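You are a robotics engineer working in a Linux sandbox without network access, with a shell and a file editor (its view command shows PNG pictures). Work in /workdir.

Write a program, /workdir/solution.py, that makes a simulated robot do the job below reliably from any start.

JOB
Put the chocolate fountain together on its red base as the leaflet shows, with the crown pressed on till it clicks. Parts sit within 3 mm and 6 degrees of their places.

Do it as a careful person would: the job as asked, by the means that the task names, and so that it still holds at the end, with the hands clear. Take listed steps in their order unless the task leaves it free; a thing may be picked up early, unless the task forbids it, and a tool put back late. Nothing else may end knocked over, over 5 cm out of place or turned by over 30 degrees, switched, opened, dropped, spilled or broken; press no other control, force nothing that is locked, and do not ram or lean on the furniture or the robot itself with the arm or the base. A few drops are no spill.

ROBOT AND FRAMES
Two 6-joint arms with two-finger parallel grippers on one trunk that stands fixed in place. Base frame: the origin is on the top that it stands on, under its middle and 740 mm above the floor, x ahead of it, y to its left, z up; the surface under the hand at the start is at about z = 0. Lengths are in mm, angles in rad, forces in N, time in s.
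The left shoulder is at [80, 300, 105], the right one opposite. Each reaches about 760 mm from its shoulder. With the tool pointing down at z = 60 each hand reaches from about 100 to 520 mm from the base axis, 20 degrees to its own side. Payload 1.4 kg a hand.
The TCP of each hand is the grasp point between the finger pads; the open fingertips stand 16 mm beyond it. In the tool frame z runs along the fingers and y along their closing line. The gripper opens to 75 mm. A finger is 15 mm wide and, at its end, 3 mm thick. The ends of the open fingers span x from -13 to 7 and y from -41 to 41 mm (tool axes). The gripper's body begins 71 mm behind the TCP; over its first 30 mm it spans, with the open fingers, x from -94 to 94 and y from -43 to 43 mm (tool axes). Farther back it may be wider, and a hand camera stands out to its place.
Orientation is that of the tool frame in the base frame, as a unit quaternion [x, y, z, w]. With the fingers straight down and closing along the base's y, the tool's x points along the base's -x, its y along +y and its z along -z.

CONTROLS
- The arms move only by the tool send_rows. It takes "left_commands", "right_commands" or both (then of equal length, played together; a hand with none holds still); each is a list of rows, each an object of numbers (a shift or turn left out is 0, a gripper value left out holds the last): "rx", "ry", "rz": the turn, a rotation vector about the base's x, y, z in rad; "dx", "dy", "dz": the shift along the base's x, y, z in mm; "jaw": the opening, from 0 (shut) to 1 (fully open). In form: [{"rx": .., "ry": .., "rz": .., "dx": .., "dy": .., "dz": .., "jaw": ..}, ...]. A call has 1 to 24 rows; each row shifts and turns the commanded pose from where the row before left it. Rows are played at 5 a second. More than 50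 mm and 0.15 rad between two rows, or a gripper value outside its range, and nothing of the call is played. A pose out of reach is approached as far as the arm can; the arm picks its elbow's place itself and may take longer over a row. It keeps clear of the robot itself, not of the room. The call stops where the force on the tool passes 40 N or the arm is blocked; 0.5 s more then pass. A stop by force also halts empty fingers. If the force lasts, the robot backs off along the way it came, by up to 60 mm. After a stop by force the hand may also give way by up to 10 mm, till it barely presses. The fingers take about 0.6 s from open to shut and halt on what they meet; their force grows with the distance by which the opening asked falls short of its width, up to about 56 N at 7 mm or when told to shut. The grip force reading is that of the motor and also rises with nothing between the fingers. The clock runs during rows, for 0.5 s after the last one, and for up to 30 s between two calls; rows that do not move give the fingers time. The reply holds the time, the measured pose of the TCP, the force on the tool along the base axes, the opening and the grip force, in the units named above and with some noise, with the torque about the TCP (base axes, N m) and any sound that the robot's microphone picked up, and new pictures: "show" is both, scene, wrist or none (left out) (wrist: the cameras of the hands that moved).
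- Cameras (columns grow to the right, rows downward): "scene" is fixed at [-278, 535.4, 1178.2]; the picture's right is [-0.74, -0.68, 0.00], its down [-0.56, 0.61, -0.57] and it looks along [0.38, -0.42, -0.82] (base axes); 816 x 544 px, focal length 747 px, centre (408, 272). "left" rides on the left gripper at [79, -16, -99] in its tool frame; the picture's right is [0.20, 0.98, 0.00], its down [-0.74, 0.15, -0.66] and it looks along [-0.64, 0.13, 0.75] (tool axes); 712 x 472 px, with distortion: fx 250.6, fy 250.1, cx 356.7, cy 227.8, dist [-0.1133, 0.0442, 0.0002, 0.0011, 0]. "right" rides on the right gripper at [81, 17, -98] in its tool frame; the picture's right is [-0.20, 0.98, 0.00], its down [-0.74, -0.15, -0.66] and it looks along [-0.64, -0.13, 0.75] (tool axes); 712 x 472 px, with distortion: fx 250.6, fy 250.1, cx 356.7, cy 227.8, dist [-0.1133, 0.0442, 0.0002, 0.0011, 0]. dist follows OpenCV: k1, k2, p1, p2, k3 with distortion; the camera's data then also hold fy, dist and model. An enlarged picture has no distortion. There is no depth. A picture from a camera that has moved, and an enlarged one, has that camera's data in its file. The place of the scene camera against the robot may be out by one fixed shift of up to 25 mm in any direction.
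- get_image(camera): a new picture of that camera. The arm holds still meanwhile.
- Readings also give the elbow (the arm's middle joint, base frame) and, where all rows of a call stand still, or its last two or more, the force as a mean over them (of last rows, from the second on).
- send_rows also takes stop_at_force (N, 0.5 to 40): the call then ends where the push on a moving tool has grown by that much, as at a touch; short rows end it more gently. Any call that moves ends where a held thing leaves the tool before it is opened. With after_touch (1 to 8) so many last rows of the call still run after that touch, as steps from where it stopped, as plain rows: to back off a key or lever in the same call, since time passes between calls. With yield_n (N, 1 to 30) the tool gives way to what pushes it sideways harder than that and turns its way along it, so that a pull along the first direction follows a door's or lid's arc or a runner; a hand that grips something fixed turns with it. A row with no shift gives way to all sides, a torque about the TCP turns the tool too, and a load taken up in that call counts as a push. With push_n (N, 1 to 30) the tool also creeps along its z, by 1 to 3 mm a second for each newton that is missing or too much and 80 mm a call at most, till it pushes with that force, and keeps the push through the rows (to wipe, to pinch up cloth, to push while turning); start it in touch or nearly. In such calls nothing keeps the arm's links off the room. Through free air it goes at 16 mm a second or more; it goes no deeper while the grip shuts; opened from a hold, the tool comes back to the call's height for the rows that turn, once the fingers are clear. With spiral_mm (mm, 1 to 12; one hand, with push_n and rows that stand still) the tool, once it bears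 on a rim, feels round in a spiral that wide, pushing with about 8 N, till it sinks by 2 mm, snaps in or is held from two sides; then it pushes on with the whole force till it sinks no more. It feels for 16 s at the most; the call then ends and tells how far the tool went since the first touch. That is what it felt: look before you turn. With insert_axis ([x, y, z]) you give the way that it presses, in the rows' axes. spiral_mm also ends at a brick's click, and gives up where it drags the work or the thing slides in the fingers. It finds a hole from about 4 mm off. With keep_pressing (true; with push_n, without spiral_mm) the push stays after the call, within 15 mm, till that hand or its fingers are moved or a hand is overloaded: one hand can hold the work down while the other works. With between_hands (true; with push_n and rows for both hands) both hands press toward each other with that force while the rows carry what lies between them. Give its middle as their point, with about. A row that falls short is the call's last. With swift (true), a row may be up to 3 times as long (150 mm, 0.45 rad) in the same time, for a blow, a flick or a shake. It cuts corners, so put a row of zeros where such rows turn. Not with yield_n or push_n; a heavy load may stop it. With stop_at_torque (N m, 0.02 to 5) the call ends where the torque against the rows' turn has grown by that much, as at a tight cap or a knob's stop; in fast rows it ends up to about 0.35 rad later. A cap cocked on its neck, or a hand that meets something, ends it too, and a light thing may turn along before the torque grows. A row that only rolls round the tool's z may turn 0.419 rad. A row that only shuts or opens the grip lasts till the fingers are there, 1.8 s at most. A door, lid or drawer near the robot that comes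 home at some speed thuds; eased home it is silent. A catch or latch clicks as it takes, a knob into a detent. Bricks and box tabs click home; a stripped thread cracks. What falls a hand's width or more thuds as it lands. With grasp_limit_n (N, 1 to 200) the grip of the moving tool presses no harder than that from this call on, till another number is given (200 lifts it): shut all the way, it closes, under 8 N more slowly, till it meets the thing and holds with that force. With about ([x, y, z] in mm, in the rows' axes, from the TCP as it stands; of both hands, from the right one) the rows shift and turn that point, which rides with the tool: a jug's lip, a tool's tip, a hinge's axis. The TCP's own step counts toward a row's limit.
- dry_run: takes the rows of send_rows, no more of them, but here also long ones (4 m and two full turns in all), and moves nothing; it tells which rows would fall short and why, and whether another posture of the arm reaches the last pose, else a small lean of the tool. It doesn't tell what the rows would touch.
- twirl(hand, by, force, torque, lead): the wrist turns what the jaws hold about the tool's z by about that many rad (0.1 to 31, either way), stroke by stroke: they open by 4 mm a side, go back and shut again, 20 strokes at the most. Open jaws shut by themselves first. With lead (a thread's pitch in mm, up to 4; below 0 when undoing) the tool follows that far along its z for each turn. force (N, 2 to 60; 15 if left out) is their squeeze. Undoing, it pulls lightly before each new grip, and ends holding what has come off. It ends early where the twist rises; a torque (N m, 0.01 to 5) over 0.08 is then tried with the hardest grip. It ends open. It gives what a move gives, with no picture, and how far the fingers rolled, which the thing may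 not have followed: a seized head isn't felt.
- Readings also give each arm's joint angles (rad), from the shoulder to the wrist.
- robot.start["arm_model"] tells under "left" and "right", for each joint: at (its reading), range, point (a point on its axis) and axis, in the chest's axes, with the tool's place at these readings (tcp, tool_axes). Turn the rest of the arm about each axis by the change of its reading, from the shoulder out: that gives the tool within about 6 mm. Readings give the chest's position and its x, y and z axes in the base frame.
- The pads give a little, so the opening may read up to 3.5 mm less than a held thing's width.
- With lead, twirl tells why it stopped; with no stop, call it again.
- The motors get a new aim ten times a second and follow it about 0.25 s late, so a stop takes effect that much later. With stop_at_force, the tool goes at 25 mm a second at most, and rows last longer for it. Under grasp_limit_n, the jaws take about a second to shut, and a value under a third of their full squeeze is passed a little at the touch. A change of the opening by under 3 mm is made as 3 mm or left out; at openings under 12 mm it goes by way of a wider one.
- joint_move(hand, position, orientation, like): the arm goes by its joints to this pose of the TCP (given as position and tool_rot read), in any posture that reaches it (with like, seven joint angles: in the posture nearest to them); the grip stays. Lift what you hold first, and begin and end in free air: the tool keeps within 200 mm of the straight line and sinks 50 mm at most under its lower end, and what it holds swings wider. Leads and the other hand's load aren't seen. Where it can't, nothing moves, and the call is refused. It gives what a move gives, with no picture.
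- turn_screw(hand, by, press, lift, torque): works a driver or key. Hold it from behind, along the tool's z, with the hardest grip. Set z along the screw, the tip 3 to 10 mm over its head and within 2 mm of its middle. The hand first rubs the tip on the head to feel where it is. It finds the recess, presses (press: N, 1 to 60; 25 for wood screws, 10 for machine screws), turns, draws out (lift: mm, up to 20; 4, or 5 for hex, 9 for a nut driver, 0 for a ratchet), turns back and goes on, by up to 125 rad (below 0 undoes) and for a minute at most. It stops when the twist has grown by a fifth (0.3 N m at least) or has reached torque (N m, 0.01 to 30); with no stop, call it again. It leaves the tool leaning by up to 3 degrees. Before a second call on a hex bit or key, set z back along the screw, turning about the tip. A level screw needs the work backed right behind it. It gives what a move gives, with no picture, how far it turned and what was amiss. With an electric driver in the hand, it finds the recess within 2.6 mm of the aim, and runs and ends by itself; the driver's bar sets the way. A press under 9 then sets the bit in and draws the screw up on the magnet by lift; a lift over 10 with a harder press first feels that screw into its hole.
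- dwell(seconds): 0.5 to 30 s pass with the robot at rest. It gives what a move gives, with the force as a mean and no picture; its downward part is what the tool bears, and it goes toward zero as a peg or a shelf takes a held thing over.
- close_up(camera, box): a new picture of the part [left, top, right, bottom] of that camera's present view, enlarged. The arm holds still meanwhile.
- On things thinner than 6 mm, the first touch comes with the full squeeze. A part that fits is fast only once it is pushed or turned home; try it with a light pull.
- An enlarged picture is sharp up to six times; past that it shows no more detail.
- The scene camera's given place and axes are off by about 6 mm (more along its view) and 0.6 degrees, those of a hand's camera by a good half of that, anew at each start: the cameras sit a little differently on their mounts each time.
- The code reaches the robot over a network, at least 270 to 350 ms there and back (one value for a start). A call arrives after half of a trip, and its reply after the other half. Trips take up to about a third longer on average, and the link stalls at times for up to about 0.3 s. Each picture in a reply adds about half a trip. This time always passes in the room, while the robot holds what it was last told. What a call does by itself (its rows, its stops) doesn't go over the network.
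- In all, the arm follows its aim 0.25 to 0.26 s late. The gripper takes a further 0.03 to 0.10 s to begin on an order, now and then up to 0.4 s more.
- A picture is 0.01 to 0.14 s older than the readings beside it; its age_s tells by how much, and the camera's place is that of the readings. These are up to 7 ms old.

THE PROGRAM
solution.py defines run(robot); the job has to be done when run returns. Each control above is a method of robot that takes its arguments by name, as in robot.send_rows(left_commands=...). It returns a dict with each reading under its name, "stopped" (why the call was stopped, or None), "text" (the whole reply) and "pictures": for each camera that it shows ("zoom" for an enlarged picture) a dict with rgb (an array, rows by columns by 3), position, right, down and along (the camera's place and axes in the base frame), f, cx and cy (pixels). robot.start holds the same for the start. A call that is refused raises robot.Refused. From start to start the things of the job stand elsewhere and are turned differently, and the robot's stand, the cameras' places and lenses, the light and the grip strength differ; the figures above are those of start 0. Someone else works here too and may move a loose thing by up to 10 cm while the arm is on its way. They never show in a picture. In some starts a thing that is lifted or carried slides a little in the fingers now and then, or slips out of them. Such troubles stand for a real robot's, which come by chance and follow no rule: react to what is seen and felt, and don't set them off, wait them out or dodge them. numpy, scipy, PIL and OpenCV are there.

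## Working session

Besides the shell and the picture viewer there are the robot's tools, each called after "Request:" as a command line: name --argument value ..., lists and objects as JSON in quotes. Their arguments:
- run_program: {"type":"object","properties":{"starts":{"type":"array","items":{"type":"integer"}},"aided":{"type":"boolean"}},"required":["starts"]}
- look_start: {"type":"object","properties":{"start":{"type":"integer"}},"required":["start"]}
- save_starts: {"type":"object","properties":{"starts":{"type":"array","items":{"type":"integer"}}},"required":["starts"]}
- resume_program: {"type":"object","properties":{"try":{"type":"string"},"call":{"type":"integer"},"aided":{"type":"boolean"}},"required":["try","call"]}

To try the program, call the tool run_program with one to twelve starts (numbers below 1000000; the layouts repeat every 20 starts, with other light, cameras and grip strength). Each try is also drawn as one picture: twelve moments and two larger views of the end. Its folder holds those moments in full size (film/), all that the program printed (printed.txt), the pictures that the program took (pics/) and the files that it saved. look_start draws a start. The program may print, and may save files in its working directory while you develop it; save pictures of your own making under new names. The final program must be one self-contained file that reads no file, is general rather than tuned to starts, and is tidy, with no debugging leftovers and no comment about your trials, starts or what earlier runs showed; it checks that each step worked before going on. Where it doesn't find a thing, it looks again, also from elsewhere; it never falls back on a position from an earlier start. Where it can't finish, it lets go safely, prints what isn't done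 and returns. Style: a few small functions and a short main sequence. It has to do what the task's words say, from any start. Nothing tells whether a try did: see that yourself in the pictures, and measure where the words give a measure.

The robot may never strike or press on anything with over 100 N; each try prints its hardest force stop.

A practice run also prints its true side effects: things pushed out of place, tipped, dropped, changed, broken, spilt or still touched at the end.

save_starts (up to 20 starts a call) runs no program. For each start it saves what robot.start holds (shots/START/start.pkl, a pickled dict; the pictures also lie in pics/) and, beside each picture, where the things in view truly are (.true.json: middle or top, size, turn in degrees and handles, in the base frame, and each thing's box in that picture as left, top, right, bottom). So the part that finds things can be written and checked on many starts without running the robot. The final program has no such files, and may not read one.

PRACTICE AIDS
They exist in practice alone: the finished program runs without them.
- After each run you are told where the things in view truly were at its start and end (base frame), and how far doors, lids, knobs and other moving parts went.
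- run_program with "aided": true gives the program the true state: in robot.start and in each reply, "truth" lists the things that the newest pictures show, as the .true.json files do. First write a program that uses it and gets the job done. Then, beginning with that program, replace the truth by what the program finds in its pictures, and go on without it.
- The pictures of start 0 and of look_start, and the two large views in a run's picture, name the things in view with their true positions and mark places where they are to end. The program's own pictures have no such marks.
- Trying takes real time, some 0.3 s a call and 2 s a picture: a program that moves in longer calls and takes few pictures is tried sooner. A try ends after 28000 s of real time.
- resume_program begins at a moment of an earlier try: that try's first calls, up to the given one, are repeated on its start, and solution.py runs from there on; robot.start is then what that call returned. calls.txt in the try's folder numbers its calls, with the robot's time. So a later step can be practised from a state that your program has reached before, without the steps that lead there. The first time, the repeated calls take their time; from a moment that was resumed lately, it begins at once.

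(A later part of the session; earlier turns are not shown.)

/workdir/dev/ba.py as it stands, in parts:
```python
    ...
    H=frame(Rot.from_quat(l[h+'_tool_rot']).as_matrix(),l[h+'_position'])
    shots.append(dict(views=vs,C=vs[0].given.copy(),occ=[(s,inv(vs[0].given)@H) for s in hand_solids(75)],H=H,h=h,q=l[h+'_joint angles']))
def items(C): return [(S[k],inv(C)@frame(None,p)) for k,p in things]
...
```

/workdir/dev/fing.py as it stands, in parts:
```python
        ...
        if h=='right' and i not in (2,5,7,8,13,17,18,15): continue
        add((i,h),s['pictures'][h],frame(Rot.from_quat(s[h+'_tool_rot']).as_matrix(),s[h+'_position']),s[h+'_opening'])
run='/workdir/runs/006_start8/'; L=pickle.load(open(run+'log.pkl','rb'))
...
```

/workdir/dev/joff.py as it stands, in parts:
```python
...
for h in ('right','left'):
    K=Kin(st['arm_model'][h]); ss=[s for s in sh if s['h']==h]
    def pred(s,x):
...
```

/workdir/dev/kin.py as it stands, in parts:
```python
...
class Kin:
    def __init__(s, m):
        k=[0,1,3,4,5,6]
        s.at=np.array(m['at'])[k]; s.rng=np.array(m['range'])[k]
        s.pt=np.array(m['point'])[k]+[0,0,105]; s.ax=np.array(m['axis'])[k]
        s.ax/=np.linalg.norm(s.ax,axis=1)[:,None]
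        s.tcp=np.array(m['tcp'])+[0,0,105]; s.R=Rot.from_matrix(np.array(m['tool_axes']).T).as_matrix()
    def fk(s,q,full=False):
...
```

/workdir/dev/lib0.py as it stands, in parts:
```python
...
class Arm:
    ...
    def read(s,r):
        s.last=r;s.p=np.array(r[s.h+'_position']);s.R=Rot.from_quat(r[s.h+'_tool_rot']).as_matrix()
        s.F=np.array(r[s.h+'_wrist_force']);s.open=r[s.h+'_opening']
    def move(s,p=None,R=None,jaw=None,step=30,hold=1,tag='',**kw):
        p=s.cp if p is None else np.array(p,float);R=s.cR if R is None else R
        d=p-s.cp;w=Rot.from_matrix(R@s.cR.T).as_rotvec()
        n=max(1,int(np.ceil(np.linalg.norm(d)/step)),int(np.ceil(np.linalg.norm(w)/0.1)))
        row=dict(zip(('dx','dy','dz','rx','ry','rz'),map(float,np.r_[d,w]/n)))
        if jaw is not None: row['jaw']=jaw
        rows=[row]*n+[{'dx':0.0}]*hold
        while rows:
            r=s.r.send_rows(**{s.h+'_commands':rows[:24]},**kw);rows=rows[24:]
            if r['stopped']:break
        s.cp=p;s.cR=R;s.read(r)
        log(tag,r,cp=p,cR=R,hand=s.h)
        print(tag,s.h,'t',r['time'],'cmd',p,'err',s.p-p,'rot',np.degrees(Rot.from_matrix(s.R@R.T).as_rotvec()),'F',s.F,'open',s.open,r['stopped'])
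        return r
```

```bash
cd /workdir/dev; cat > p1_geom.py <<'EOF'
"""Put the chocolate fountain together on its red base, in the leaflet's order.

Every part is round, so it is found and followed by fitting its outline in the hand cameras' pictures.
One Kalman filter holds the parts' poses together with the arms' and cameras' errors.
Lengths are in mm, angles in rad, poses are 4 x 4 matrices, twists are (shift, turn).
"""
import cv2
import numpy as np
from scipy.spatial import ConvexHull
from scipy.spatial.transform import Rotation

DEG = np.pi / 180
UP = np.array([0.0, 0.0, 1.0])
TRAY_FLOOR, TRAY_RIM = 5.0, 14.0
WORK_AREA = np.array([[120.0, -600.0], [500.0, 740.0]])


class Trouble(Exception):
    """A step did not work."""


# ---------------------------------------------------------------- geometry

def unit(v):
    return v / np.maximum(np.linalg.norm(v, axis=-1, keepdims=True), 1e-9)


def frame(R=np.eye(3), p=(0, 0, 0)):
    R, p = np.asarray(R), np.asarray(p)
    T = np.zeros(np.broadcast_shapes(R.shape[:-2], p.shape[:-1]) + (4, 4))
    T[..., :3, :3], T[..., :3, 3], T[..., 3, 3] = R, p, 1
    return T


def inv(T):
    return np.linalg.inv(T)


def spun(T, D):
    return D @ np.swapaxes(T[..., :3, :3], -1, -2)


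def moved(T, P):
    return spun(T, P) + T[..., None, :3, 3]


def turn(w):
    return Rotation.from_rotvec(w).as_matrix()


def nudged(T, twist):
    return frame(turn(twist[..., 3:]) @ T[..., :3, :3], T[..., :3, 3] + twist[..., :3])


def twist_between(A, B):
    R = B[..., :3, :3] @ np.swapaxes(A[..., :3, :3], -1, -2)
    return np.concatenate([B[..., :3, 3] - A[..., :3, 3], Rotation.from_matrix(R).as_rotvec()], -1)


def raised(T, height):
    return T @ frame(p=height * UP)


def lever(offset, R=np.eye(3)):
    """Matrix that carries a twist given in axes R to the point that lies offset from its pivot."""
    return np.block([[R, np.cross(R.T, offset).T], [np.zeros((3, 3)), R]])


def spread(xy, z, tilt, yaw=0.0):
    return np.array([xy, xy, z, tilt * DEG, tilt * DEG, yaw * DEG])


# ---------------------------------------------------------------- shapes

class Lathe:
    """A solid of revolution. Profile rows are (radius, height, how clearly that corner shows)."""

    def __init__(self, colour, profile):
        self.colour = colour
        self.r, self.z, self.crease = np.array(profile, float).T
        self.dr, self.dz = np.diff(self.r), np.diff(self.z)
        self.normal = unit(np.column_stack([self.dz, -self.dr]))
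        self.radius, self.height = self.r.max(), self.z.max()
        self.middle = UP * self.height / 2

    def outline(self, eye, step):
        """Points, directions and weights of the lines that an eye at that place would see."""
        far, bearing = np.hypot(*eye[:2]), np.arctan2(eye[1], eye[0])
        lines = [self.ring(i, far, eye[2], step) for i in range(1, len(self.r) - 1)]
        lines += [self.flank(i, far, eye[2], step, side) for i in range(len(self.dr)) for side in (-1, 1)]
        P, D, W = map(np.concatenate, zip(*lines))
        R = turn(bearing * UP).T
        return P @ R, D @ R, W

    def ring(self, i, far, high, step):
        r, z, (before, after) = self.r[i], self.z[i], self.normal[i - 1:i + 1]
        count = int(np.clip(2 * np.pi * r / step, 10, 160))
        a = (np.arange(count) + 0.5) * 2 * np.pi / count
        faces = [n[0] * (far * np.cos(a) - r) + n[1] * (high - z) > 0 for n in (before, after)]
        convex = before[0] * after[1] > before[1] * after[0]
        W = np.where(faces[0] != faces[1], 1.0 * convex, self.crease[i] * faces[0])
        c, s, W = np.cos(a[W > 0]), np.sin(a[W > 0]), W[W > 0]
        return np.column_stack([r * c, r * s, z + 0 * c]), np.column_stack([-s, c, 0 * c]), W

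    def flank(self, i, far, high, step, side):
        out, up = self.normal[i]
        c = (self.r[i] - up * (high - self.z[i]) / max(out, 1e-6)) / far
        count = round(np.hypot(self.dr[i], self.dz[i]) / step) if out > 0.05 and abs(c) < 1 else 0
        t = (np.arange(count)[:, None] + 0.5) / max(count, 1)
        radial = np.array([c, side * np.sqrt(max(1 - c * c, 0)), 0])
        along = radial * self.dr[i] + UP * self.dz[i]
        return radial * self.r[i] + UP * self.z[i] + t * along, unit(along) + 0 * t, np.ones(count)

    def hides(self, eye, P):
        """Which points lie behind this solid."""
        d, r0, z0, dr, dz = P - eye, self.r[:-1], self.z[:-1], self.dr, self.dz
        m, s = r0 * dz + dr * (eye[2] - z0), dr * d[:, 2:]
        A = (d[:, :2] ** 2).sum(1)[:, None] * dz * dz - s * s + 1e-12
        B = (d[:, :2] @ eye[:2])[:, None] * dz * dz - m * s
        square = B * B - A * (eye[:2] @ eye[:2] * dz * dz - m * m)
        t = (np.multiply.outer([-1, 1], np.sqrt(np.maximum(square, 0))) - B) / A
        x, y, z = (eye[k] + t * d[:, k:k + 1] for k in range(3))
        u = ((np.hypot(x, y) - r0) * dr + (z - z0) * dz) / (dr * dr + dz * dz)
        before = (t > 0) & (t < 1 - 1.5 / np.linalg.norm(d, axis=1)[:, None])
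        return (((square > 0) | (dz == 0)) & before & (u >= 0) & (u <= 1)).any((0, 2))

    def distance(self, P):
        r, z = np.hypot(P[..., :1], P[..., 1:2]) - self.r[:-1], P[..., 2:] - self.z[:-1]
        u = np.clip((r * self.dr + z * self.dz) / (self.dr ** 2 + self.dz ** 2), 0, 1)
        return np.hypot(r - u * self.dr, z - u * self.dz).min(-1)

    def skin(self):
        """Points spread over the outer surface."""
        heights = np.linspace(0, self.height, int(self.height / 15) + 2)
        top = self.z.argmax() + 1
        radii = np.interp(heights, self.z[1:top], self.r[1:top]).clip(12)
        return np.array([[r * np.cos(a), r * np.sin(a), z] for r, z in zip(radii, heights)
                         for a in np.linspace(0, 2 * np.pi, int(r / 5) + 4, endpoint=False)])


class Hull:
    """A convex solid, grown by a margin."""

    def __init__(self, points, margin):
        self.planes = ConvexHull(points).equations - [0, 0, 0, margin]

    def hides(self, eye, P):
        pace = (P - eye) @ self.planes[:, :3].T
        t = -(self.planes @ np.append(eye, 1)) / np.where(np.abs(pace) < 1e-9, 1e-9, pace)
        return np.where(pace < 0, t, 0).max(1) < np.where(pace > 0, t, 1).min(1).clip(None, 1)


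class Fingers:
    """The two fingers at an opening, in the tool frame. Their outline tells where the hand camera sits."""
    EDGE = np.array([[6.6, 23.1, -48.4], [6.7, 7.4, -10.9], [6.4, 2.6, 16], [6.4, 0, 16], [-4.7, 0, 16],
                     [-18.2, 0.1, 1], [-37.2, 1.5, -20], [-51.9, 2.5, -36]])
    SOLID = np.array([[7, 0, 16], [-5, 0, 16], [7, 3, 16], [7, 0, -66], [7, 24, -66], [7, 24, -48],
                      [-88, 0, -66], [-88, 24, -66]])
    colour, middle = "dark", np.zeros(3)

    def __init__(self, opening):
        self.sides = [(np.array([1, s, 1]), np.array([0, s * opening / 2, 0])) for s in (-1, 1)]

    def outline(self, eye, step):
        P, D = [], []
        for mirror, shift in self.sides:
            corners = self.EDGE * mirror + shift
            for a, b in zip(corners, corners[1:]):
                count = max(2, round(np.linalg.norm(b - a) / step))
                P += [a + (b - a) * (k + 0.5) / count for k in range(count)]
                D += [unit(b - a)] * count
        return np.array(P), np.array(D), np.ones(len(P))

    def hides(self, eye, P):
        return np.zeros(len(P), bool)

    def solids(self, margin):
        body = [[x, y, z] for x in (10, -94) for y in (-62, 62) for z in (-61, -200)]
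        return [Hull(body, margin)] + [Hull(self.SOLID * m + s, margin) for m, s in self.sides]


def tier(dome):
    collar = [(20.5, 24, 0.5), (20.5, 33.4, 0.5), (20, 34, 0.5), (16.4, 34, 1), (16.4, 18, 1), (18, 18, 0)]
    rim = [(18, 18, 0), (dome[0][0] - 2, 0, 0), (*dome[0], 1)]
    return Lathe("pale", rim + [(r, z, 0) for r, z in dome[1:]] + collar)


BASE = Lathe("red", [(0, 0, 0), (69.7, 0, 1), (75, 5.7, 0), (74.4, 20, 0), (72.4, 45.4, 0), (65.5, 63.8, 0),
                     (62.3, 67.6, 0), (56.1, 68.9, 0), (56.1, 70, 1), (12, 70, 0.5), (12, 88, 0.5),
                     (10, 90, 0.5), (4, 90, 0.5), (4, 106.4, 0.5), (2.5, 108, 0.5), (0, 108, 0)])
BASIN = Lathe("pale", [(12.3, 0, 0), (58.2, 0, 1), (80, 35, 0), (84, 36, 1), (84, 38, 1), (77, 38, 1),
                       (57, 4, 0), (50, 2, 0), (16.7, 2, 0.3), (16.7, 17.8, 0.5), (15.3, 19.5, 0.5),
                       (12.3, 19.5, 1), (12.3, 0, 0)])
AUGER = Lathe("pale", [(4.4, 0, 0), (10, 0, 1), (10, 21, 1), (4.4, 21, 0), (4.4, 165, 1), (0, 165, 0)])
TOWER = Lathe("pale", [(17, 0, 0), (21.6, 0, 1), (21.6, 63.9, 0.5), (20.4, 65, 0.5), (16, 65, 0.5),
                       (16, 188, 0.5), (14.7, 190, 0.5), (12.7, 190, 1), (12.7, 66, 0)])
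SLEEVE = Lathe("red", [(17, 0, 0), (20.5, 0, 1), (20.5, 29.3, 0.5), (19.8, 30, 0.5), (17, 30, 1), (17, 0, 0)])
CROWN = Lathe("pale", [(16.5, 0, 0), (20.5, 0, 1), (20.5, 17, 0), (27, 26, 0.3), (27, 30, 1), (24.8, 30, 1),
                       (18, 19.5, 0.5), (12.5, 19.5, 1), (12.5, 17, 0.5), (16.5, 17, 0), (16.5, 0, 0)])
LARGE = tier([(58, 0), (55.1, 5.8), (49.2, 12.4), (35.5, 19)])
MIDDLE = tier([(48, 0), (46, 5.7), (39.7, 14.3), (32.8, 19)])
SMALL = tier([(39, 0), (37.1, 5.7), (32.1, 16.9), (28.2, 19.5)])

EOF
cat > p2_view.py <<'EOF'

# ---------------------------------------------------------------- pictures

class View:
    """One picture, with the camera's lens and what is measured in it."""

    def __init__(self, picture):
        self.rgb = picture["rgb"]
        self.image = cv2.GaussianBlur(22 * np.sqrt(self.rgb.astype(np.float32) + 12), (0, 0), 0.8)
        self.focal = np.array([picture["f"], picture.get("fy", picture["f"])])
        self.centre = np.array([picture["cx"], picture["cy"]])
        self.distortion = picture.get("dist", np.zeros(5))
        self.size = np.array(self.rgb.shape[1::-1])
        axes = np.column_stack([picture["right"], picture["down"], picture["along"]])
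        self.given = frame(Rotation.from_matrix(axes).as_matrix(), picture["position"])
        self.maps = {}

    def project(self, P):
        k1, k2, p1, p2, _ = self.distortion
        depth = np.maximum(P[..., 2], 1.0)
        a, b = P[..., 0] / depth, P[..., 1] / depth
        r2 = np.minimum(a * a + b * b, 4)
        gain = 1 + r2 * (k1 + k2 * r2) + 2 * (p1 * b + p2 * a)
        return np.stack([a * gain + p2 * r2, b * gain + p1 * r2], -1) * self.focal + self.centre

    def trace(self, P, D):
        """Pixels of outline points given in the camera's frame, and the normals there."""
        uv = self.project(P)
        along = unit(self.project(P + 0.05 * D) - uv)
        return uv, along[..., ::-1] * [-1, 1]

    def inside(self, uv):
        return ((uv > 3) & (uv < self.size - 4)).all(-1)

    def pixels(self, uv):
        ij = np.clip(np.round(uv), 0, self.size - 1).astype(int)
        return ij[..., 1], ij[..., 0]

    def sample(self, uv):
        return cv2.remap(self.image, uv.astype(np.float32), None, cv2.INTER_LINEAR, borderMode=cv2.BORDER_REPLICATE)

    def colour(self, name):
        if name not in self.maps:
            r, g, b = np.moveaxis(cv2.GaussianBlur(self.rgb.astype(np.float32), (0, 0), 1.2) + 4, 2, 0)
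            self.maps["red"] = np.clip(2 * (r / (g + b) - 0.95), 0, 1)
            self.maps["pale"] = np.clip(2 - np.abs(np.log(r / g)) / 0.11, 0, 1) * np.clip(g / 30 - 1, 0, 1)
            self.maps["dark"] = np.clip(2 - g / 70, 0, 1)
        return self.maps[name]

    def edge_map(self, slack):
        """For 8 directions: how much of an edge lies within slack pixels, beyond what clutter would give."""
        if slack not in self.maps:
            gx, gy = (cv2.Sobel(self.image, -1, *d, scale=1 / 8) for d in ((1, 0), (0, 1)))
            xx, yy, xy = (gx * gx).sum(2), (gy * gy).sum(2), (gx * gy).sum(2)
            slope, angle = np.sqrt(xx + yy), np.arctan2(2 * xy, xx - yy)
            ridge = np.clip(2 * slope / (cv2.blur(slope, (7, 7)) + 1) - 1.6, 0, 1) * slope / (slope + 4)
            disc = cv2.getStructuringElement(cv2.MORPH_ELLIPSE, (2 * slack + 1,) * 2)
            layers = []
            for k in range(8):
                layer = cv2.dilate(ridge * np.clip(2 * np.cos(angle - k * np.pi / 4) - 0.8, 0, 1), disc)
                layer = cv2.GaussianBlur(layer, (0, 0), 0.5 + slack / 2)
                layers.append(layer - 0.7 * cv2.blur(layer, (12 * slack + 19,) * 2))
            self.maps[slack] = np.stack(layers, -1)
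        return self.maps[slack]

    def tint(self, shape, T, P):
        """Share of the shape's own colour within its outline, for one pose or many."""
        inner = self.project(moved(T, 0.7 * P[::3] + 0.3 * shape.middle))
        return (self.colour(shape.colour)[self.pixels(inner)] * self.inside(inner)).mean(-1)

    def likeness(self, shape, T, outline, slack):
        """Rough score of an outline at many poses."""
        P, D, W = outline
        uv, n = self.trace(moved(T, P), spun(T, D))
        direction = np.round(np.arctan2(n[..., 1], n[..., 0]) * 8 / np.pi).astype(int) % 8
        edges = self.edge_map(slack)[(*self.pixels(uv), direction)] * self.inside(uv)
        return edges @ W / W.sum() + 0.3 * np.minimum(self.tint(shape, T, P), 0.6)

    def nearest_edges(self, uv, n, reach):
        """Offset along n of the best colour step near each pixel, and how clear that step is."""
        s = 0.5 * np.arange(-int(2 * reach) - 3, int(2 * reach) + 4)
        across, along = uv[:, None] + s[:, None] * n[:, None], n[:, None, ::-1] * [1, -1]
        left, mid, right = (self.sample(across + k * along) for k in (-2, 0, 2))
        mean = (left + mid + right) / 3
        step = np.linalg.norm(mean[:, 2:] - mean[:, :-2], axis=2)
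        askew = np.linalg.norm(right - left, axis=2)[:, 2:-2] / 4
        low, top, high, s = step[:, :-2], step[:, 1:-1], step[:, 2:], s[2:-2]
        clear = top ** 2 / (top ** 2 + 12 + 8 * askew ** 2) * ((top >= low) & (top > high))
        best = np.arange(len(uv)), (clear * top ** 0.25 * np.exp(-(s / reach) ** 2)).argmax(1)
        shift = 0.25 * (high - low)[best] / np.maximum((2 * top - low - high)[best], 1e-6)
        return s[best[1]] + shift.clip(-0.5, 0.5), clear[best]


def visible_outline(view, shape, T, others, spacing=5):
    """Outline of a shape at pose T in the camera's frame, without what is hidden; also the share that shows."""
    eye = inv(T)[:3, 3]
    P, D, W = shape.outline(eye, spacing * np.linalg.norm(eye - shape.middle) / view.focal[0])
    shows = ~shape.hides(eye, P)
    whole, seen = W[shows].sum(), moved(T, P)
    shows &= view.inside(view.project(seen)) & (seen[:, 2] > 20)
    for solid, place in others:
        back = inv(place)
        shows[shows] = ~solid.hides(back[:3, 3], moved(back, seen[shows]))
    return (P[shows], D[shows], W[shows]), W[shows].sum() / max(whole, 1)


def thinned(outline, count):
    keep = np.unique(np.linspace(0, len(outline[0]) - 1, count).astype(int))
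    return tuple(a[keep] for a in outline)


def pixel_rates(view, T, outline):
    """Pixels and normals of an outline, and how far it moves along them for each component of a twist."""
    P = moved(T, outline[0])
    uv, n = view.trace(P, spun(T, outline[1]))
    G = np.stack([((view.project(P + 0.05 * e) - uv) * n).sum(1) / 0.05 for e in np.eye(3)], 1)
    return uv, n, np.hstack([G, np.cross(P - T[:3, 3], G)])


def rough_guesses(view, shape, T, cov, outline):
    """A few likely twists of the pose T, from random trials drawn ever closer round the best ones."""
    outline = thinned(outline, 110)
    rates = pixel_rates(view, T, outline)[2]
    blur = np.sqrt(((rates @ cov) * rates).sum(1).mean())
    guesses, root, scale = np.zeros((1, 6)), np.linalg.cholesky(cov), 1.2
    random = np.random.default_rng(0)
    while blur * scale > 1.2:
        count = 2500 if blur * scale > 12 else 700
        trials = np.resize(guesses, (count, 6)) + scale * random.normal(size=(count, 6)) @ root.T
        trials[:len(guesses)] = guesses
        slack = 4 if blur * scale > 9 else 2 if blur * scale > 3.5 else 1
        score = view.likeness(shape, nudged(T, trials), outline, slack)
        score -= 0.002 * (np.linalg.solve(root, trials.T) ** 2).sum(0)
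        guesses, scale = trials[np.argsort(-score)[:12]], scale * 0.45
    distinct = [guesses[0]]
    for guess in [*guesses[1:], np.zeros(6)]:
        if min(np.abs(rates @ (guess - other)).mean() for other in distinct) > 1.5:
            distinct.append(guess)
    return distinct[:3]


class Fit:
    """A shape's pose in the camera's frame, drawn onto the picture's edges from a first guess."""

    def __init__(self, view, shape, T, cov, others, twist):
        prior, self.quality, self.merit = np.linalg.inv(cov), 0.0, -1.0
        for k, reach in enumerate((4, 3, 3, 2, 2, 1.5, 1.5)):
            self.pose = nudged(T, twist)
            if k in (0, 3):
                outline, self.share = visible_outline(view, shape, self.pose, others, 4)
            if len(outline[0]) < 10:
                return
            uv, n, rates = pixel_rates(view, self.pose, outline)
            offset, clear = view.nearest_edges(uv, n, reach)
            weight = outline[2] * clear / (1 + (offset / (0.4 * reach)) ** 2) ** 2
            trust = weight * min(1, 50 / outline[2].sum()) / 0.5 ** 2
            self.information = rates.T @ (rates * trust[:, None])
            twist = twist + np.linalg.solve(self.information + prior, rates.T @ (trust * offset) - prior @ twist)
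        self.pose, self.support = nudged(T, twist), weight.sum()
        self.tint = view.tint(shape, self.pose, outline[0])
        self.quality = self.support / outline[2].sum()
        self.surprise = twist @ prior @ twist
        self.merit = self.quality + 0.3 * min(self.tint, 0.4) - 0.004 * self.surprise


def best_fit(view, shape, T, cov, others):
    """The best fit near pose T, or None if the shape is not in view there."""
    outline, _ = visible_outline(view, shape, T, others)
    if outline[2].sum() < 12:
        return None
    fits = [Fit(view, shape, T, cov, others, twist) for twist in rough_guesses(view, shape, T, cov, outline)]
    return max(fits, key=lambda fit: fit.merit)


def likely_places(view, camera, shape, height, count=3):
    """Places in the work area where the shape, upright at that height, best matches the picture."""
    eye, back = camera[:3, 3], inv(camera)
    found = []
    for far in np.arange(max(90, shape.radius + 20), 620, 4.0):
        a = np.arange(-np.pi, np.pi, 3.5 / far)
        places = np.column_stack([eye[0] - far * np.cos(a), eye[1] - far * np.sin(a), height + 0 * a])
        T = back @ frame(turn(a[:, None] * UP), places)
        middle = view.project(moved(T, shape.middle[None]))[:, 0]
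        ok = view.inside(middle) & (T[:, 2, 3] > 40) & in_work_area(places)
        local = np.array([far, 0, eye[2] - height])
        if ok.any():
            P, D, W = shape.outline(local, 4 * np.linalg.norm(local) / view.focal[0])
            shows = ~shape.hides(local, P)
            score = view.likeness(shape, T[ok], thinned((P[shows], D[shows], W[shows]), 70), 2)
            found.append(np.column_stack([places[ok], score]))
    found, best = np.concatenate(found or [np.zeros((0, 4))]), []
    while len(found) and len(best) < count:
        best.append(found[found[:, 3].argmax(), :3])
        found = found[np.linalg.norm(found[:, :3] - best[-1], axis=1) > 30]
    return best


def in_work_area(P):
    return ((P[..., :2] > WORK_AREA[0]) & (P[..., :2] < WORK_AREA[1])).all(-1)

EOF
cat > p3_arm.py <<'EOF'

# ---------------------------------------------------------------- arms

JOINTS = [0, 1, 3, 4, 5, 6]


class Chain:
    """An arm's kinematics in the base frame, for many postures at once."""

    def __init__(self, model, chest):
        self.rest, self.limits = np.array(model["at"])[JOINTS], np.array(model["range"])[JOINTS]
        self.points = moved(chest, np.array(model["point"])[JOINTS])
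        self.axes = spun(chest, unit(np.array(model["axis"])[JOINTS]))
        self.tool = chest @ frame(Rotation.from_matrix(np.transpose(model["tool_axes"])).as_matrix(), model["tcp"])
        self.foot = self.points[0] * [1, 1, 0]

    def forward(self, q):
        """Tool pose, and each joint's point and axis."""
        T, points, axes = frame(p=np.zeros(q.shape[:-1] + (3,))), [], []
        for k, (point, axis) in enumerate(zip(self.points, self.axes)):
            points.append(moved(T, point[None])[..., 0, :])
            axes.append(spun(T, axis[None])[..., 0, :])
            R = turn((q[..., k:k + 1] - self.rest[k]) * axis)
            T = T @ frame(R, point - R @ point)
        return T @ self.tool, np.stack(points, -2), np.stack(axes, -2)

    def jacobian(self, q, about=None):
        T, points, axes = self.forward(q)
        about = T[..., None, :3, 3] if about is None else about
        return T, np.swapaxes(np.concatenate([np.cross(axes, about - points), axes], -1), -1, -2)

    def solve(self, T):
        """Joint angles for tool poses, and by how much they miss."""
        wrist = T[..., :3, 3] - 185 * T[..., :3, 2] - self.foot
        q = np.zeros(T.shape[:-2] + (6,)) + [0, 0.2, 1.6, 0.3, np.pi / 2, 0]
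        q[..., 0] = self.rest[0] + self.axes[0, 2] * np.arctan2(wrist[..., 1], wrist[..., 0])
        scale = np.array([1, 1, 1, 200, 200, 200])
        for _ in range(30):
            here, J = self.jacobian(q)
            miss, J = twist_between(here, T) * scale, J * scale[:, None]
            Jt = np.swapaxes(J, -1, -2)
            step = np.linalg.solve(Jt @ J + 30 * np.eye(6), Jt @ miss[..., None])[..., 0]
            step /= np.maximum(1, np.abs(step).max(-1, keepdims=True) / 0.45)
            q, last = np.clip(q + step, *self.limits.T), q
            if np.abs(q - last).max() < 2e-4:
                break
        return q, np.linalg.norm(miss, axis=-1)


class Arm:
    """One arm: its readings, its commanded pose, and the errors that turn readings into true poses."""

    def __init__(self, robot, side, index):
        start = robot.start
        self.robot, self.side, self.index = robot, side, index
        self.chain = Chain(start["arm_model"][side], frame(np.transpose(start["chest axes"]), start["chest position"]))
        self.offsets, self.shift, self.load = np.zeros(6), np.zeros(3), None
        self.travelled = np.zeros(6)
        self.q = np.array(start[side + "_joint angles"])[JOINTS]
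        self.read(start)
        self.aim = self.reading
        self.given_mount = self.mount = inv(self.reading) @ View(start["pictures"][side]).given

    def read(self, reply):
        side = self.side
        q = np.array(reply[side + "_joint angles"])[JOINTS]
        self.travelled += np.abs(q - self.q)
        self.q, self.opening = q, reply[side + "_opening"]
        self.reading = frame(Rotation.from_quat(reply[side + "_tool_rot"]).as_matrix(), reply[side + "_position"])
        self.force = np.array(reply[side + "_wrist_force"])

    def correction(self, q):
        """What turns a read tool pose into the true one, at these read joint angles."""
        return frame(p=self.shift) @ self.chain.forward(q + self.offsets)[0] @ inv(self.chain.forward(q)[0])

    @property
    def hand(self):
        return self.correction(self.q) @ self.reading

    @property
    def camera(self):
        return self.hand @ self.mount

    def postures(self, poses):
        """True joint angles for true tool poses, and the room that is left to the joints' ends."""
        q, miss = self.chain.solve(frame(p=-self.shift) @ poses)
        low, high = self.chain.limits.T
        room = np.minimum(q - self.offsets - low, high - q + self.offsets).min(-1)
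        stretch = np.abs(q[..., 2] - self.offsets[2] - low[2])
        return q, np.where(miss < 1, np.minimum(room, stretch - 0.1), -miss / 100)

    def as_read(self, poses):
        return inv(self.correction(self.postures(poses)[0] - self.offsets)) @ poses

    def play(self, aims, jaw=None, rest=1, **options):
        """Command these read poses one per row. Returns the last reply."""
        aims = [*aims] + [aims[-1] if len(aims) else self.aim] * rest
        for first in range(0, len(aims), 24):
            rows = []
            for aim in aims[first:first + 24]:
                rows.append(dict(zip(("dx", "dy", "dz", "rx", "ry", "rz"), map(float, twist_between(self.aim, aim)))))
                if jaw is not None:
                    rows[-1]["jaw"] = float(np.clip(jaw / 75, 0, 1))
                self.aim = aim
            reply = self.robot.send_rows(**{self.side + "_commands": rows}, **options)
            self.read(reply)
            if reply["stopped"]:
                self.aim = self.reading
                break
        return reply

    def follow(self, poses, pace=28.0, **options):
        """Move through true tool poses that lie close together, easing in and out."""
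        way = np.concatenate([self.aim[None], self.as_read(poses)])
        steps = twist_between(way[:-1], way[1:])
        cost = np.maximum(np.linalg.norm(steps[:, :3], axis=1) / pace, np.linalg.norm(steps[:, 3:], axis=1) / 0.09)
        clock = np.concatenate([[0], np.cumsum(cost + 1e-6)])
        t = np.linspace(0, 1, int(1.25 * clock[-1]) + 3)[1:]
        at = np.interp(t - 0.04 * np.sin(2 * np.pi * t), clock / clock[-1], np.arange(len(way)))
        k = np.minimum(at.astype(int), len(steps) - 1)
        return self.play(nudged(way[k], steps[k] * (at - k)[:, None]), **options)

EOF
cat > p4_world.py <<'EOF'

# ---------------------------------------------------------------- what is where

class Part:
    """A part's shape and its pose: in the base frame, or in the tool frame of the arm that holds it."""

    def __init__(self, name, shape, floor=TRAY_FLOOR):
        self.name, self.shape, self.floor = name, shape, floor
        self.pose = self.holder = self.index = None
        self.built = False

    @property
    def place(self):
        return self.holder.hand @ self.pose if self.holder else self.pose


class World:
    """The filter. For each arm it holds joint offsets, a shift and the camera's mount; for each part a pose."""
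    ARM_DOUBT = np.r_[0.7 * DEG, [1.3 * DEG] * 2, [2.5 * DEG] * 3, [5.0] * 3, [4.0] * 3, [0.3 * DEG] * 3]

    def __init__(self, robot, parts):
        self.robot, self.parts = robot, parts
        self.arms = [Arm(robot, side, np.arange(15) + 15 * k) for k, side in enumerate(("left", "right"))]
        for k, part in enumerate(parts):
            part.index = np.arange(6) + 30 + 6 * k
        self.cov = np.diag(np.r_[self.ARM_DOUBT, self.ARM_DOUBT, np.ones(6 * len(parts))] ** 2)

    def known(self):
        return [part for part in self.parts if part.pose is not None]

    def doubt(self, index, sigma):
        self.cov[index, index] += np.square(sigma)

    def put(self, part, pose, sigma, holder=None, beside=None):
        """Set a part's pose anew; with beside, it shares the error of that other part."""
        part.pose, part.holder = pose, holder
        change = np.eye(len(self.cov))
        change[part.index] = 0
        if beside:
            change[np.ix_(part.index, beside.index)] = lever(pose[:3, 3] - beside.pose[:3, 3])
        self.cov = change @ self.cov @ change.T
        self.doubt(part.index, sigma)

    def influence(self, arm, part, T):
        """How each state moves a pose T that the arm's camera sees: of a part, or of the hand's own fingers."""
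        S, seen = np.zeros((6, len(self.cov))), arm.mount[:3, :3].T
        S[:, arm.index[9:]] = -lever(T[:3, 3], seen)
        if part is not None and part.holder is arm:
            S[:, part.index] = lever(np.zeros(3), seen)
        elif part is not None:
            to_camera = lever(np.zeros(3), arm.camera[:3, :3].T)
            J = arm.chain.jacobian(arm.q + arm.offsets, part.pose[:3, 3] - arm.shift)[1]
            S[:, arm.index[:9]] = -to_camera @ np.hstack([J, np.eye(6, 3)])
            S[:, part.index] = to_camera
        return S

    def correct(self, change):
        for arm in self.arms:
            d = change[arm.index]
            arm.offsets, arm.shift, arm.mount = arm.offsets + d[:6], arm.shift + d[6:9], nudged(arm.mount, d[9:])
        for part in self.known():
            part.pose = nudged(part.pose, change[part.index])

    def seen_pose(self, arm, part):
        return inv(arm.mount) if part is None else inv(arm.camera) @ part.place

    def blockers(self, arm, part):
        """Everything else that may hide a part, or the fingers, with its pose in the camera's frame."""
        solids = [(other.shape, self.seen_pose(arm, other)) for other in self.known() if other is not part]
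        margin = 0.7 if part is arm.load else 2.5
        return solids + [(hull, inv(arm.mount)) for hull in Fingers(arm.opening).solids(margin) if part is not None]

    def expect(self, arm, part):
        """A part's pose as the camera should see it, how the states move it, and its covariance."""
        T = self.seen_pose(arm, part)
        S = self.influence(arm, part, T)
        blur = 0.05 + np.linalg.norm(T[:3, 3]) ** 2 / 3e5
        return T, S, S @ self.cov @ S.T + np.diag([blur] * 3 + [0.1 * DEG] * 3) ** 2

    def fit(self, arm, view, part):
        T, _, cov = self.expect(arm, part)
        shape = Fingers(arm.opening) if part is None else part.shape
        return best_fit(view, shape, T, cov, self.blockers(arm, part))

    def accept(self, arm, part, fit):
        _, S, cov = self.expect(arm, part)
        gain = self.cov @ S.T
        for _ in range(3):
            self.correct(gain @ np.linalg.solve(cov, twist_between(self.seen_pose(arm, part), fit.pose)) * 1.0)
            break
        self.cov -= gain @ np.linalg.solve(np.eye(6) + fit.information @ cov, fit.information) @ gain.T
        self.cov = (self.cov + self.cov.T) / 2

    def picture(self, arm, box=None):
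        """A new picture from an arm's camera, enlarged if a box is given."""
        if box is None:
            picture = self.robot.get_image(camera=arm.side)["pictures"][arm.side]
        else:
            picture = self.robot.close_up(camera=arm.side, box=box)["pictures"]["zoom"]
        view = View(picture)
        arm.reading = view.given @ inv(arm.given_mount)
        way = np.sqrt(np.minimum(arm.travelled, 1.0))
        self.doubt(arm.index[:9], np.r_[(0.02 + 0.15 * way.max() + 0.25 * way) * DEG, [0.05 + 0.8 * way.max()] * 3])
        arm.travelled = np.zeros(6)
        return view

    def measure(self, arm, view, part):
        """Fit one part, or the fingers, and take the fit in if it is good."""
        fit = self.fit(arm, view, part)
        if fit is None or not believable(fit):
            return None
        self.accept(arm, part, fit)
        return fit

    def observe(self, arm, view, parts=None):
        """Measure these parts, or all that are near, the largest in the picture first. Returns the good fits."""
        def extent(part):
            T = self.seen_pose(arm, part)
            return visible_outline(view, part.shape, T, [], 12)[0][2].sum() * (np.linalg.norm(T[:3, 3]) < 620)
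        sizes = {part: extent(part) for part in parts or self.known() if part.holder in (None, arm)}
        fits = {part: self.measure(arm, view, part) for part in sorted(sizes, key=sizes.get, reverse=True) if sizes[part] > 4}
        return {part: fit for part, fit in fits.items() if fit}

    def try_place(self, arm, view, part, place, sigma):
        """The fit of an unplaced part, were it standing at that place."""
        cov = self.cov
        self.put(part, frame(p=place), sigma)
        fit = self.fit(arm, view, part) if self.vacant(part) else None
        part.pose, self.cov = None, cov
        return fit

    def vacant(self, part):
        return all(np.linalg.norm((other.pose - part.pose)[:2, 3]) > 0.7 * (other.shape.radius + part.shape.radius)
                   for other in self.known() if other is not part and not other.holder)

    def discover(self, arm, view, parts, slack=5.0):
        """Search a picture for parts whose place is unknown; the best matches are taken first."""
        sigma, offers = spread(slack, 0.3, 0.1), []
        for shape in dict.fromkeys(part.shape for part in parts):
            part = next(part for part in parts if part.shape is shape)
            for place in likely_places(view, arm.camera, shape, part.floor, 5):
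                fit = self.try_place(arm, view, part, place, sigma)
                if fit and believable(fit) and fit.quality > 0.5 and fit.share > 0.6:
                    offers.append((fit.quality, shape, np.r_[(arm.camera @ fit.pose)[:2, 3], part.floor]))
        for _, shape, place in sorted(offers, key=lambda offer: -offer[0]):
            part = next((part for part in parts if part.shape is shape and part.pose is None), None)
            if part:
                self.put(part, frame(p=place), spread(8 * slack, 0.3, 0.1) * [0.25, 0.25, 1, 1, 1, 1])
                if not (self.vacant(part) and self.measure(arm, view, part)):
                    part.pose = None


def believable(fit):
    return fit.quality > 0.35 and fit.support > 8 and fit.tint > 0.15 and fit.surprise < 40

EOF
cat > build.sh <<'EOF'
#!/bin/bash
cd /workdir/dev; cat p1_geom.py p2_view.py p3_arm.py p4_world.py $(ls p5_*.py p6_*.py 2>/dev/null) > sol.py
EOF
chmod +x build.sh; ./build.sh
cat > ../solution.py <<'EOF'
import sys; sys.path.insert(0,'/workdir/dev')
from sol import *
import pickle
def hold(yaw,dip):
    z=np.array([np.cos(yaw)*np.cos(dip),np.sin(yaw)*np.cos(dip),-np.sin(dip)]); y=np.array([-np.sin(yaw),np.cos(yaw),0])
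    return np.column_stack([np.cross(y,z),y,z])
def line(A,B,n=12): return nudged(A,np.linspace(0,1,n+1)[1:,None]*twist_between(A,B))
def run(robot):
    W=World(robot,[]); log=[]
    for arm in W.arms:
        A=arm.hand; arm.follow(line(A,frame(hold(0,45*DEG),A[:3,3]+[10,0,170])))
    for arm,s in zip(W.arms,(1,-1)):
        for yaw in (0,-45*s,35*s):
            d=np.array([np.cos(yaw*DEG),np.sin(yaw*DEG),0])
            r=arm.follow(line(arm.hand,frame(hold(yaw*DEG,56*DEG),arm.chain.foot+220*d+[0,0,265])),rest=2,show='wrist')
            log.append((arm.side,r)); 
            if yaw==0: log.append((arm.side,robot.close_up(camera=arm.side,box=[215,130,500,320])))
    pickle.dump((robot.start,log),open('log.pkl','wb'))
EOF
```

```text
(no output)
```

Request:
run_program --starts '[20,22,25,26,29,33]'

```text
start 20: the program ran to its end; ended at 33 s after 10 calls; force stops 0; side effects: none; picture: runs/007_start20/film.png
truly, at the start (base frame, mm): red fountain base middle [290.0, -50.0, 54.0], turned -90.0 degrees; steel fountain basin middle [303.0, 179.0, 24.0], turned 179.0 degrees; white spiral auger middle [375.0, -290.0, 88.0], turned 180.0 degrees; cream fountain tower middle [375.0, -213.0, 100.0], turned -180.0 degrees; large steel tier middle [260.0, -403.0, 22.0], turned -180.0 degrees; red spacer sleeve middle [375.0, -365.0, 20.0], turned -180.0 degrees; middle steel tier middle [258.0, -250.0, 22.0], turned -180.0 degrees; red spacer sleeve middle [375.0, -438.0, 20.0], turned 180.0 degrees; small steel tier middle [360.0, 338.0, 22.0], turned 179.0 degrees; cream fountain crown middle [245.0, 340.0, 20.0], turned 179.0 degrees; brown tower tray middle [300.0, -325.0, 12.0], turned -180.0 degrees; brown basin tray middle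 [304.0, 239.0, 7.0], turned 179.0 degrees; fountain leaflet middle [565.0, 46.0, 133.0], turned -88.0 degrees
truly, at the end (base frame, mm): red fountain base middle [290.0, -50.0, 54.0], turned -90.0 degrees; steel fountain basin middle [303.0, 179.0, 24.0], turned 179.0 degrees; white spiral auger middle [375.0, -290.0, 88.0], turned 180.0 degrees; cream fountain tower middle [375.0, -213.0, 100.0], turned -180.0 degrees; large steel tier middle [260.0, -403.0, 22.0], turned -180.0 degrees; red spacer sleeve middle [375.0, -365.0, 20.0], turned -180.0 degrees; middle steel tier middle [258.0, -250.0, 22.0], turned -180.0 degrees; red spacer sleeve middle [375.0, -438.0, 20.0], turned 180.0 degrees; small steel tier middle [360.0, 338.0, 22.0], turned 179.0 degrees; cream fountain crown middle [245.0, 340.0, 20.0], turned 179.0 degrees; brown tower tray middle [300.0, -325.0, 12.0], turned -180.0 degrees; brown basin tray middle [304.0, 239.0, 7.0], turned 179.0 degrees

start 22: the program ran to its end; ended at 32 s after 10 calls; force stops 0; side effects: none; picture: runs/007_start22/film.png
truly, at the start (base frame, mm): red fountain base middle [290.0, 200.0, 54.0], turned -90.0 degrees; steel fountain basin middle [332.0, 430.0, 24.0], turned -173.0 degrees; white spiral auger middle [375.0, -40.0, 88.0], turned 180.0 degrees; cream fountain tower middle [375.0, 37.0, 100.0], turned -180.0 degrees; large steel tier middle [260.0, -153.0, 22.0], turned -180.0 degrees; red spacer sleeve middle [375.0, -115.0, 20.0], turned -180.0 degrees; middle steel tier middle [258.0, 0.0, 22.0], turned -180.0 degrees; red spacer sleeve middle [375.0, -188.0, 20.0], turned 180.0 degrees; small steel tier middle [368.0, 596.0, 22.0], turned -173.0 degrees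; cream fountain crown middle [253.0, 582.0, 20.0], turned -173.0 degrees; fountain leaflet middle [583.0, 175.0, 133.0], turned -90.0 degrees; brown basin tray middle [325.0, 490.0, 7.0], turned -173.0 degrees; brown tower tray middle [300.0, -75.0, 12.0], turned -180.0 degrees
truly, at the end (base frame, mm): red fountain base middle [290.0, 200.0, 54.0], turned -90.0 degrees; steel fountain basin middle [332.0, 430.0, 24.0], turned -173.0 degrees; white spiral auger middle [375.0, -40.0, 88.0], turned 180.0 degrees; cream fountain tower middle [375.0, 37.0, 100.0], turned -180.0 degrees; large steel tier middle [260.0, -153.0, 22.0], turned -180.0 degrees; red spacer sleeve middle [375.0, -115.0, 20.0], turned -180.0 degrees; middle steel tier middle [258.0, 0.0, 22.0], turned -180.0 degrees; red spacer sleeve middle [375.0, -188.0, 20.0], turned 180.0 degrees; small steel tier middle [368.0, 596.0, 22.0], turned -173.0 degrees; cream fountain crown middle [253.0, 582.0, 20.0], turned -173.0 degrees; brown basin tray middle [325.0, 490.0, 7.0], turned -173.0 degrees; brown tower tray middle [300.0, -75.0, 12.0], turned -180.0 degrees

start 25: the program ran to its end; ended at 34 s after 10 calls; force stops 0; side effects: none; picture: runs/007_start25/film.png
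truly, at the start (base frame, mm): red fountain base middle [290.0, 150.0, 54.0], turned -90.0 degrees; steel fountain basin middle [300.0, 365.0, 24.0], turned 180.0 degrees; white spiral auger middle [375.0, -90.0, 88.0], turned 180.0 degrees; cream fountain tower middle [375.0, -13.0, 100.0], turned -180.0 degrees; large steel tier middle [260.0, -203.0, 22.0], turned -180.0 degrees; red spacer sleeve middle [375.0, -165.0, 20.0], turned -180.0 degrees; middle steel tier middle [258.0, -50.0, 22.0], turned -180.0 degrees; red spacer sleeve middle [375.0, -238.0, 20.0], turned 180.0 degrees; small steel tier middle [355.0, 525.0, 22.0], turned -180.0 degrees; cream fountain crown middle [240.0, 525.0, 20.0], turned 180.0 degrees; brown basin tray middle [300.0, 425.0, 7.0], turned -180.0 degrees; fountain leaflet middle [558.0, 132.0, 133.0], turned -90.0 degrees; brown tower tray middle [300.0, -125.0, 12.0], turned -180.0 degrees
truly, at the end (base frame, mm): red fountain base middle [290.0, 150.0, 54.0], turned -90.0 degrees; steel fountain basin middle [300.0, 365.0, 24.0], turned 180.0 degrees; white spiral auger middle [375.0, -90.0, 88.0], turned 180.0 degrees; cream fountain tower middle [375.0, -13.0, 100.0], turned -180.0 degrees; large steel tier middle [260.0, -203.0, 22.0], turned -180.0 degrees; red spacer sleeve middle [375.0, -165.0, 20.0], turned -180.0 degrees; middle steel tier middle [258.0, -50.0, 22.0], turned -180.0 degrees; red spacer sleeve middle [375.0, -238.0, 20.0], turned 180.0 degrees; small steel tier middle [355.0, 525.0, 22.0], turned -180.0 degrees; cream fountain crown middle [240.0, 525.0, 20.0], turned 180.0 degrees; brown basin tray middle [300.0, 425.0, 7.0], turned -180.0 degrees; brown tower tray middle [300.0, -125.0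, 12.0], turned -180.0 degrees

start 26: the program ran to its end; ended at 32 s after 10 calls; force stops 0; side effects: none; picture: runs/007_start26/film.png
truly, at the start (base frame, mm): red fountain base middle [290.0, -50.0, 54.0], turned -90.0 degrees; steel fountain basin middle [307.0, 195.0, 24.0], turned 179.0 degrees; white spiral auger middle [375.0, -290.0, 88.0], turned 180.0 degrees; cream fountain tower middle [375.0, -213.0, 100.0], turned -180.0 degrees; large steel tier middle [260.0, -403.0, 22.0], turned -180.0 degrees; red spacer sleeve middle [375.0, -365.0, 20.0], turned -180.0 degrees; middle steel tier middle [258.0, -250.0, 22.0], turned -180.0 degrees; red spacer sleeve middle [375.0, -438.0, 20.0], turned 180.0 degrees; small steel tier middle [365.0, 354.0, 22.0], turned 179.0 degrees; cream fountain crown middle [250.0, 356.0, 20.0], turned 179.0 degrees; brown basin tray middle [308.0, 255.0, 7.0], turned 179.0 degrees; brown tower tray middle [300.0, -325.0, 12.0], turned -180.0 degrees; fountain leaflet middle [569.0, 29.0, 133.0], turned -95.0 degrees; yellow t-shirt middle [345.0, 245.0, -223.0], its own corners (two of the hem, then the upper outer ends) [[140.0, 396.0, -223.0], [140.0, 94.0, -222.0], [446.0, 15.0, -222.0], [446.0, 475.0, -222.0]], the middle of its top edge [525.0, 245.0, -223.0], 100% lying open
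truly, at the end (base frame, mm): red fountain base middle [290.0, -50.0, 54.0], turned -90.0 degrees; steel fountain basin middle [307.0, 195.0, 24.0], turned 179.0 degrees; white spiral auger middle [375.0, -290.0, 88.0], turned 180.0 degrees; cream fountain tower middle [375.0, -213.0, 100.0], turned -180.0 degrees; large steel tier middle [260.0, -403.0, 22.0], turned -180.0 degrees; red spacer sleeve middle [375.0, -365.0, 20.0], turned -180.0 degrees; middle steel tier middle [258.0, -250.0, 22.0], turned -180.0 degrees; red spacer sleeve middle [375.0, -438.0, 20.0], turned 180.0 degrees; small steel tier middle [365.0, 354.0, 22.0], turned 179.0 degrees; cream fountain crown middle [250.0, 356.0, 20.0], turned 179.0 degrees; brown tower tray middle [300.0, -325.0, 12.0], turned -180.0 degrees; brown basin tray middle [308.0, 255.0, 7.0], turned 179.0 degrees

start 29: the program ran to its end; ended at 33 s after 10 calls; force stops 0; side effects: none; picture: runs/007_start29/film.png
truly, at the start (base frame, mm): red fountain base middle [290.0, -50.0, 54.0], turned -90.0 degrees; steel fountain basin middle [304.0, 180.0, 24.0], turned 179.0 degrees; white spiral auger middle [375.0, -290.0, 88.0], turned 180.0 degrees; cream fountain tower middle [375.0, -213.0, 100.0], turned -180.0 degrees; large steel tier middle [260.0, -403.0, 22.0], turned -180.0 degrees; red spacer sleeve middle [375.0, -365.0, 20.0], turned -180.0 degrees; middle steel tier middle [258.0, -250.0, 22.0], turned -180.0 degrees; red spacer sleeve middle [375.0, -438.0, 20.0], turned 180.0 degrees; small steel tier middle [361.0, 339.0, 22.0], turned 179.0 degrees; cream fountain crown middle [246.0, 341.0, 20.0], turned 179.0 degrees; brown basin tray middle [304.0, 240.0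, 7.0], turned 179.0 degrees; brown tower tray middle [300.0, -325.0, 12.0], turned -180.0 degrees; fountain leaflet middle [594.0, -19.0, 133.0], turned -90.0 degrees
truly, at the end (base frame, mm): red fountain base middle [290.0, -50.0, 54.0], turned -90.0 degrees; steel fountain basin middle [304.0, 180.0, 24.0], turned 179.0 degrees; white spiral auger middle [375.0, -290.0, 88.0], turned 180.0 degrees; cream fountain tower middle [375.0, -213.0, 100.0], turned -180.0 degrees; large steel tier middle [260.0, -403.0, 22.0], turned -180.0 degrees; red spacer sleeve middle [375.0, -365.0, 20.0], turned -180.0 degrees; middle steel tier middle [258.0, -250.0, 22.0], turned -180.0 degrees; red spacer sleeve middle [375.0, -438.0, 20.0], turned 180.0 degrees; small steel tier middle [361.0, 339.0, 22.0], turned 179.0 degrees; cream fountain crown middle [246.0, 341.0, 20.0], turned 179.0 degrees; brown tower tray middle [300.0, -325.0, 12.0], turned -180.0 degrees; brown basin tray middle [304.0, 240.0, 7.0], turned 179.0 degrees

start 33: the program ran to its end; ended at 32 s after 10 calls; force stops 0; side effects: none; picture: runs/007_start33/film.png
truly, at the start (base frame, mm): red fountain base middle [290.0, 200.0, 54.0], turned -90.0 degrees; steel fountain basin middle [337.0, 452.0, 24.0], turned -171.0 degrees; white spiral auger middle [375.0, -40.0, 88.0], turned 180.0 degrees; cream fountain tower middle [375.0, 37.0, 100.0], turned -180.0 degrees; large steel tier middle [260.0, -153.0, 22.0], turned -180.0 degrees; red spacer sleeve middle [375.0, -115.0, 20.0], turned -180.0 degrees; middle steel tier middle [258.0, 0.0, 22.0], turned -180.0 degrees; red spacer sleeve middle [375.0, -188.0, 20.0], turned 180.0 degrees; small steel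 tier middle [366.0, 619.0, 22.0], turned -171.0 degrees; cream fountain crown middle [253.0, 601.0, 20.0], turned -171.0 degrees; fountain leaflet middle [586.0, 154.0, 133.0], turned -90.0 degrees; brown basin tray middle [328.0, 511.0, 7.0], turned -171.0 degrees; brown tower tray middle [300.0, -75.0, 12.0], turned -180.0 degrees
truly, at the end (base frame, mm): red fountain base middle [290.0, 200.0, 54.0], turned -90.0 degrees; steel fountain basin middle [337.0, 452.0, 24.0], turned -171.0 degrees; white spiral auger middle [375.0, -40.0, 88.0], turned 180.0 degrees; cream fountain tower middle [375.0, 37.0, 100.0], turned -180.0 degrees; large steel tier middle [260.0, -153.0, 22.0], turned -180.0 degrees; red spacer sleeve middle [375.0, -115.0, 20.0], turned -180.0 degrees; middle steel tier middle [258.0, 0.0, 22.0], turned -180.0 degrees; red spacer sleeve middle [375.0, -188.0, 20.0], turned 180.0 degrees; small steel tier middle [366.0, 619.0, 22.0], turned -171.0 degrees; cream fountain crown middle [253.0, 601.0, 20.0], turned -171.0 degrees; brown basin tray middle [328.0, 511.0, 7.0], turned -171.0 degrees; brown tower tray middle [300.0, -75.0, 12.0], turned -180.0 degrees
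```

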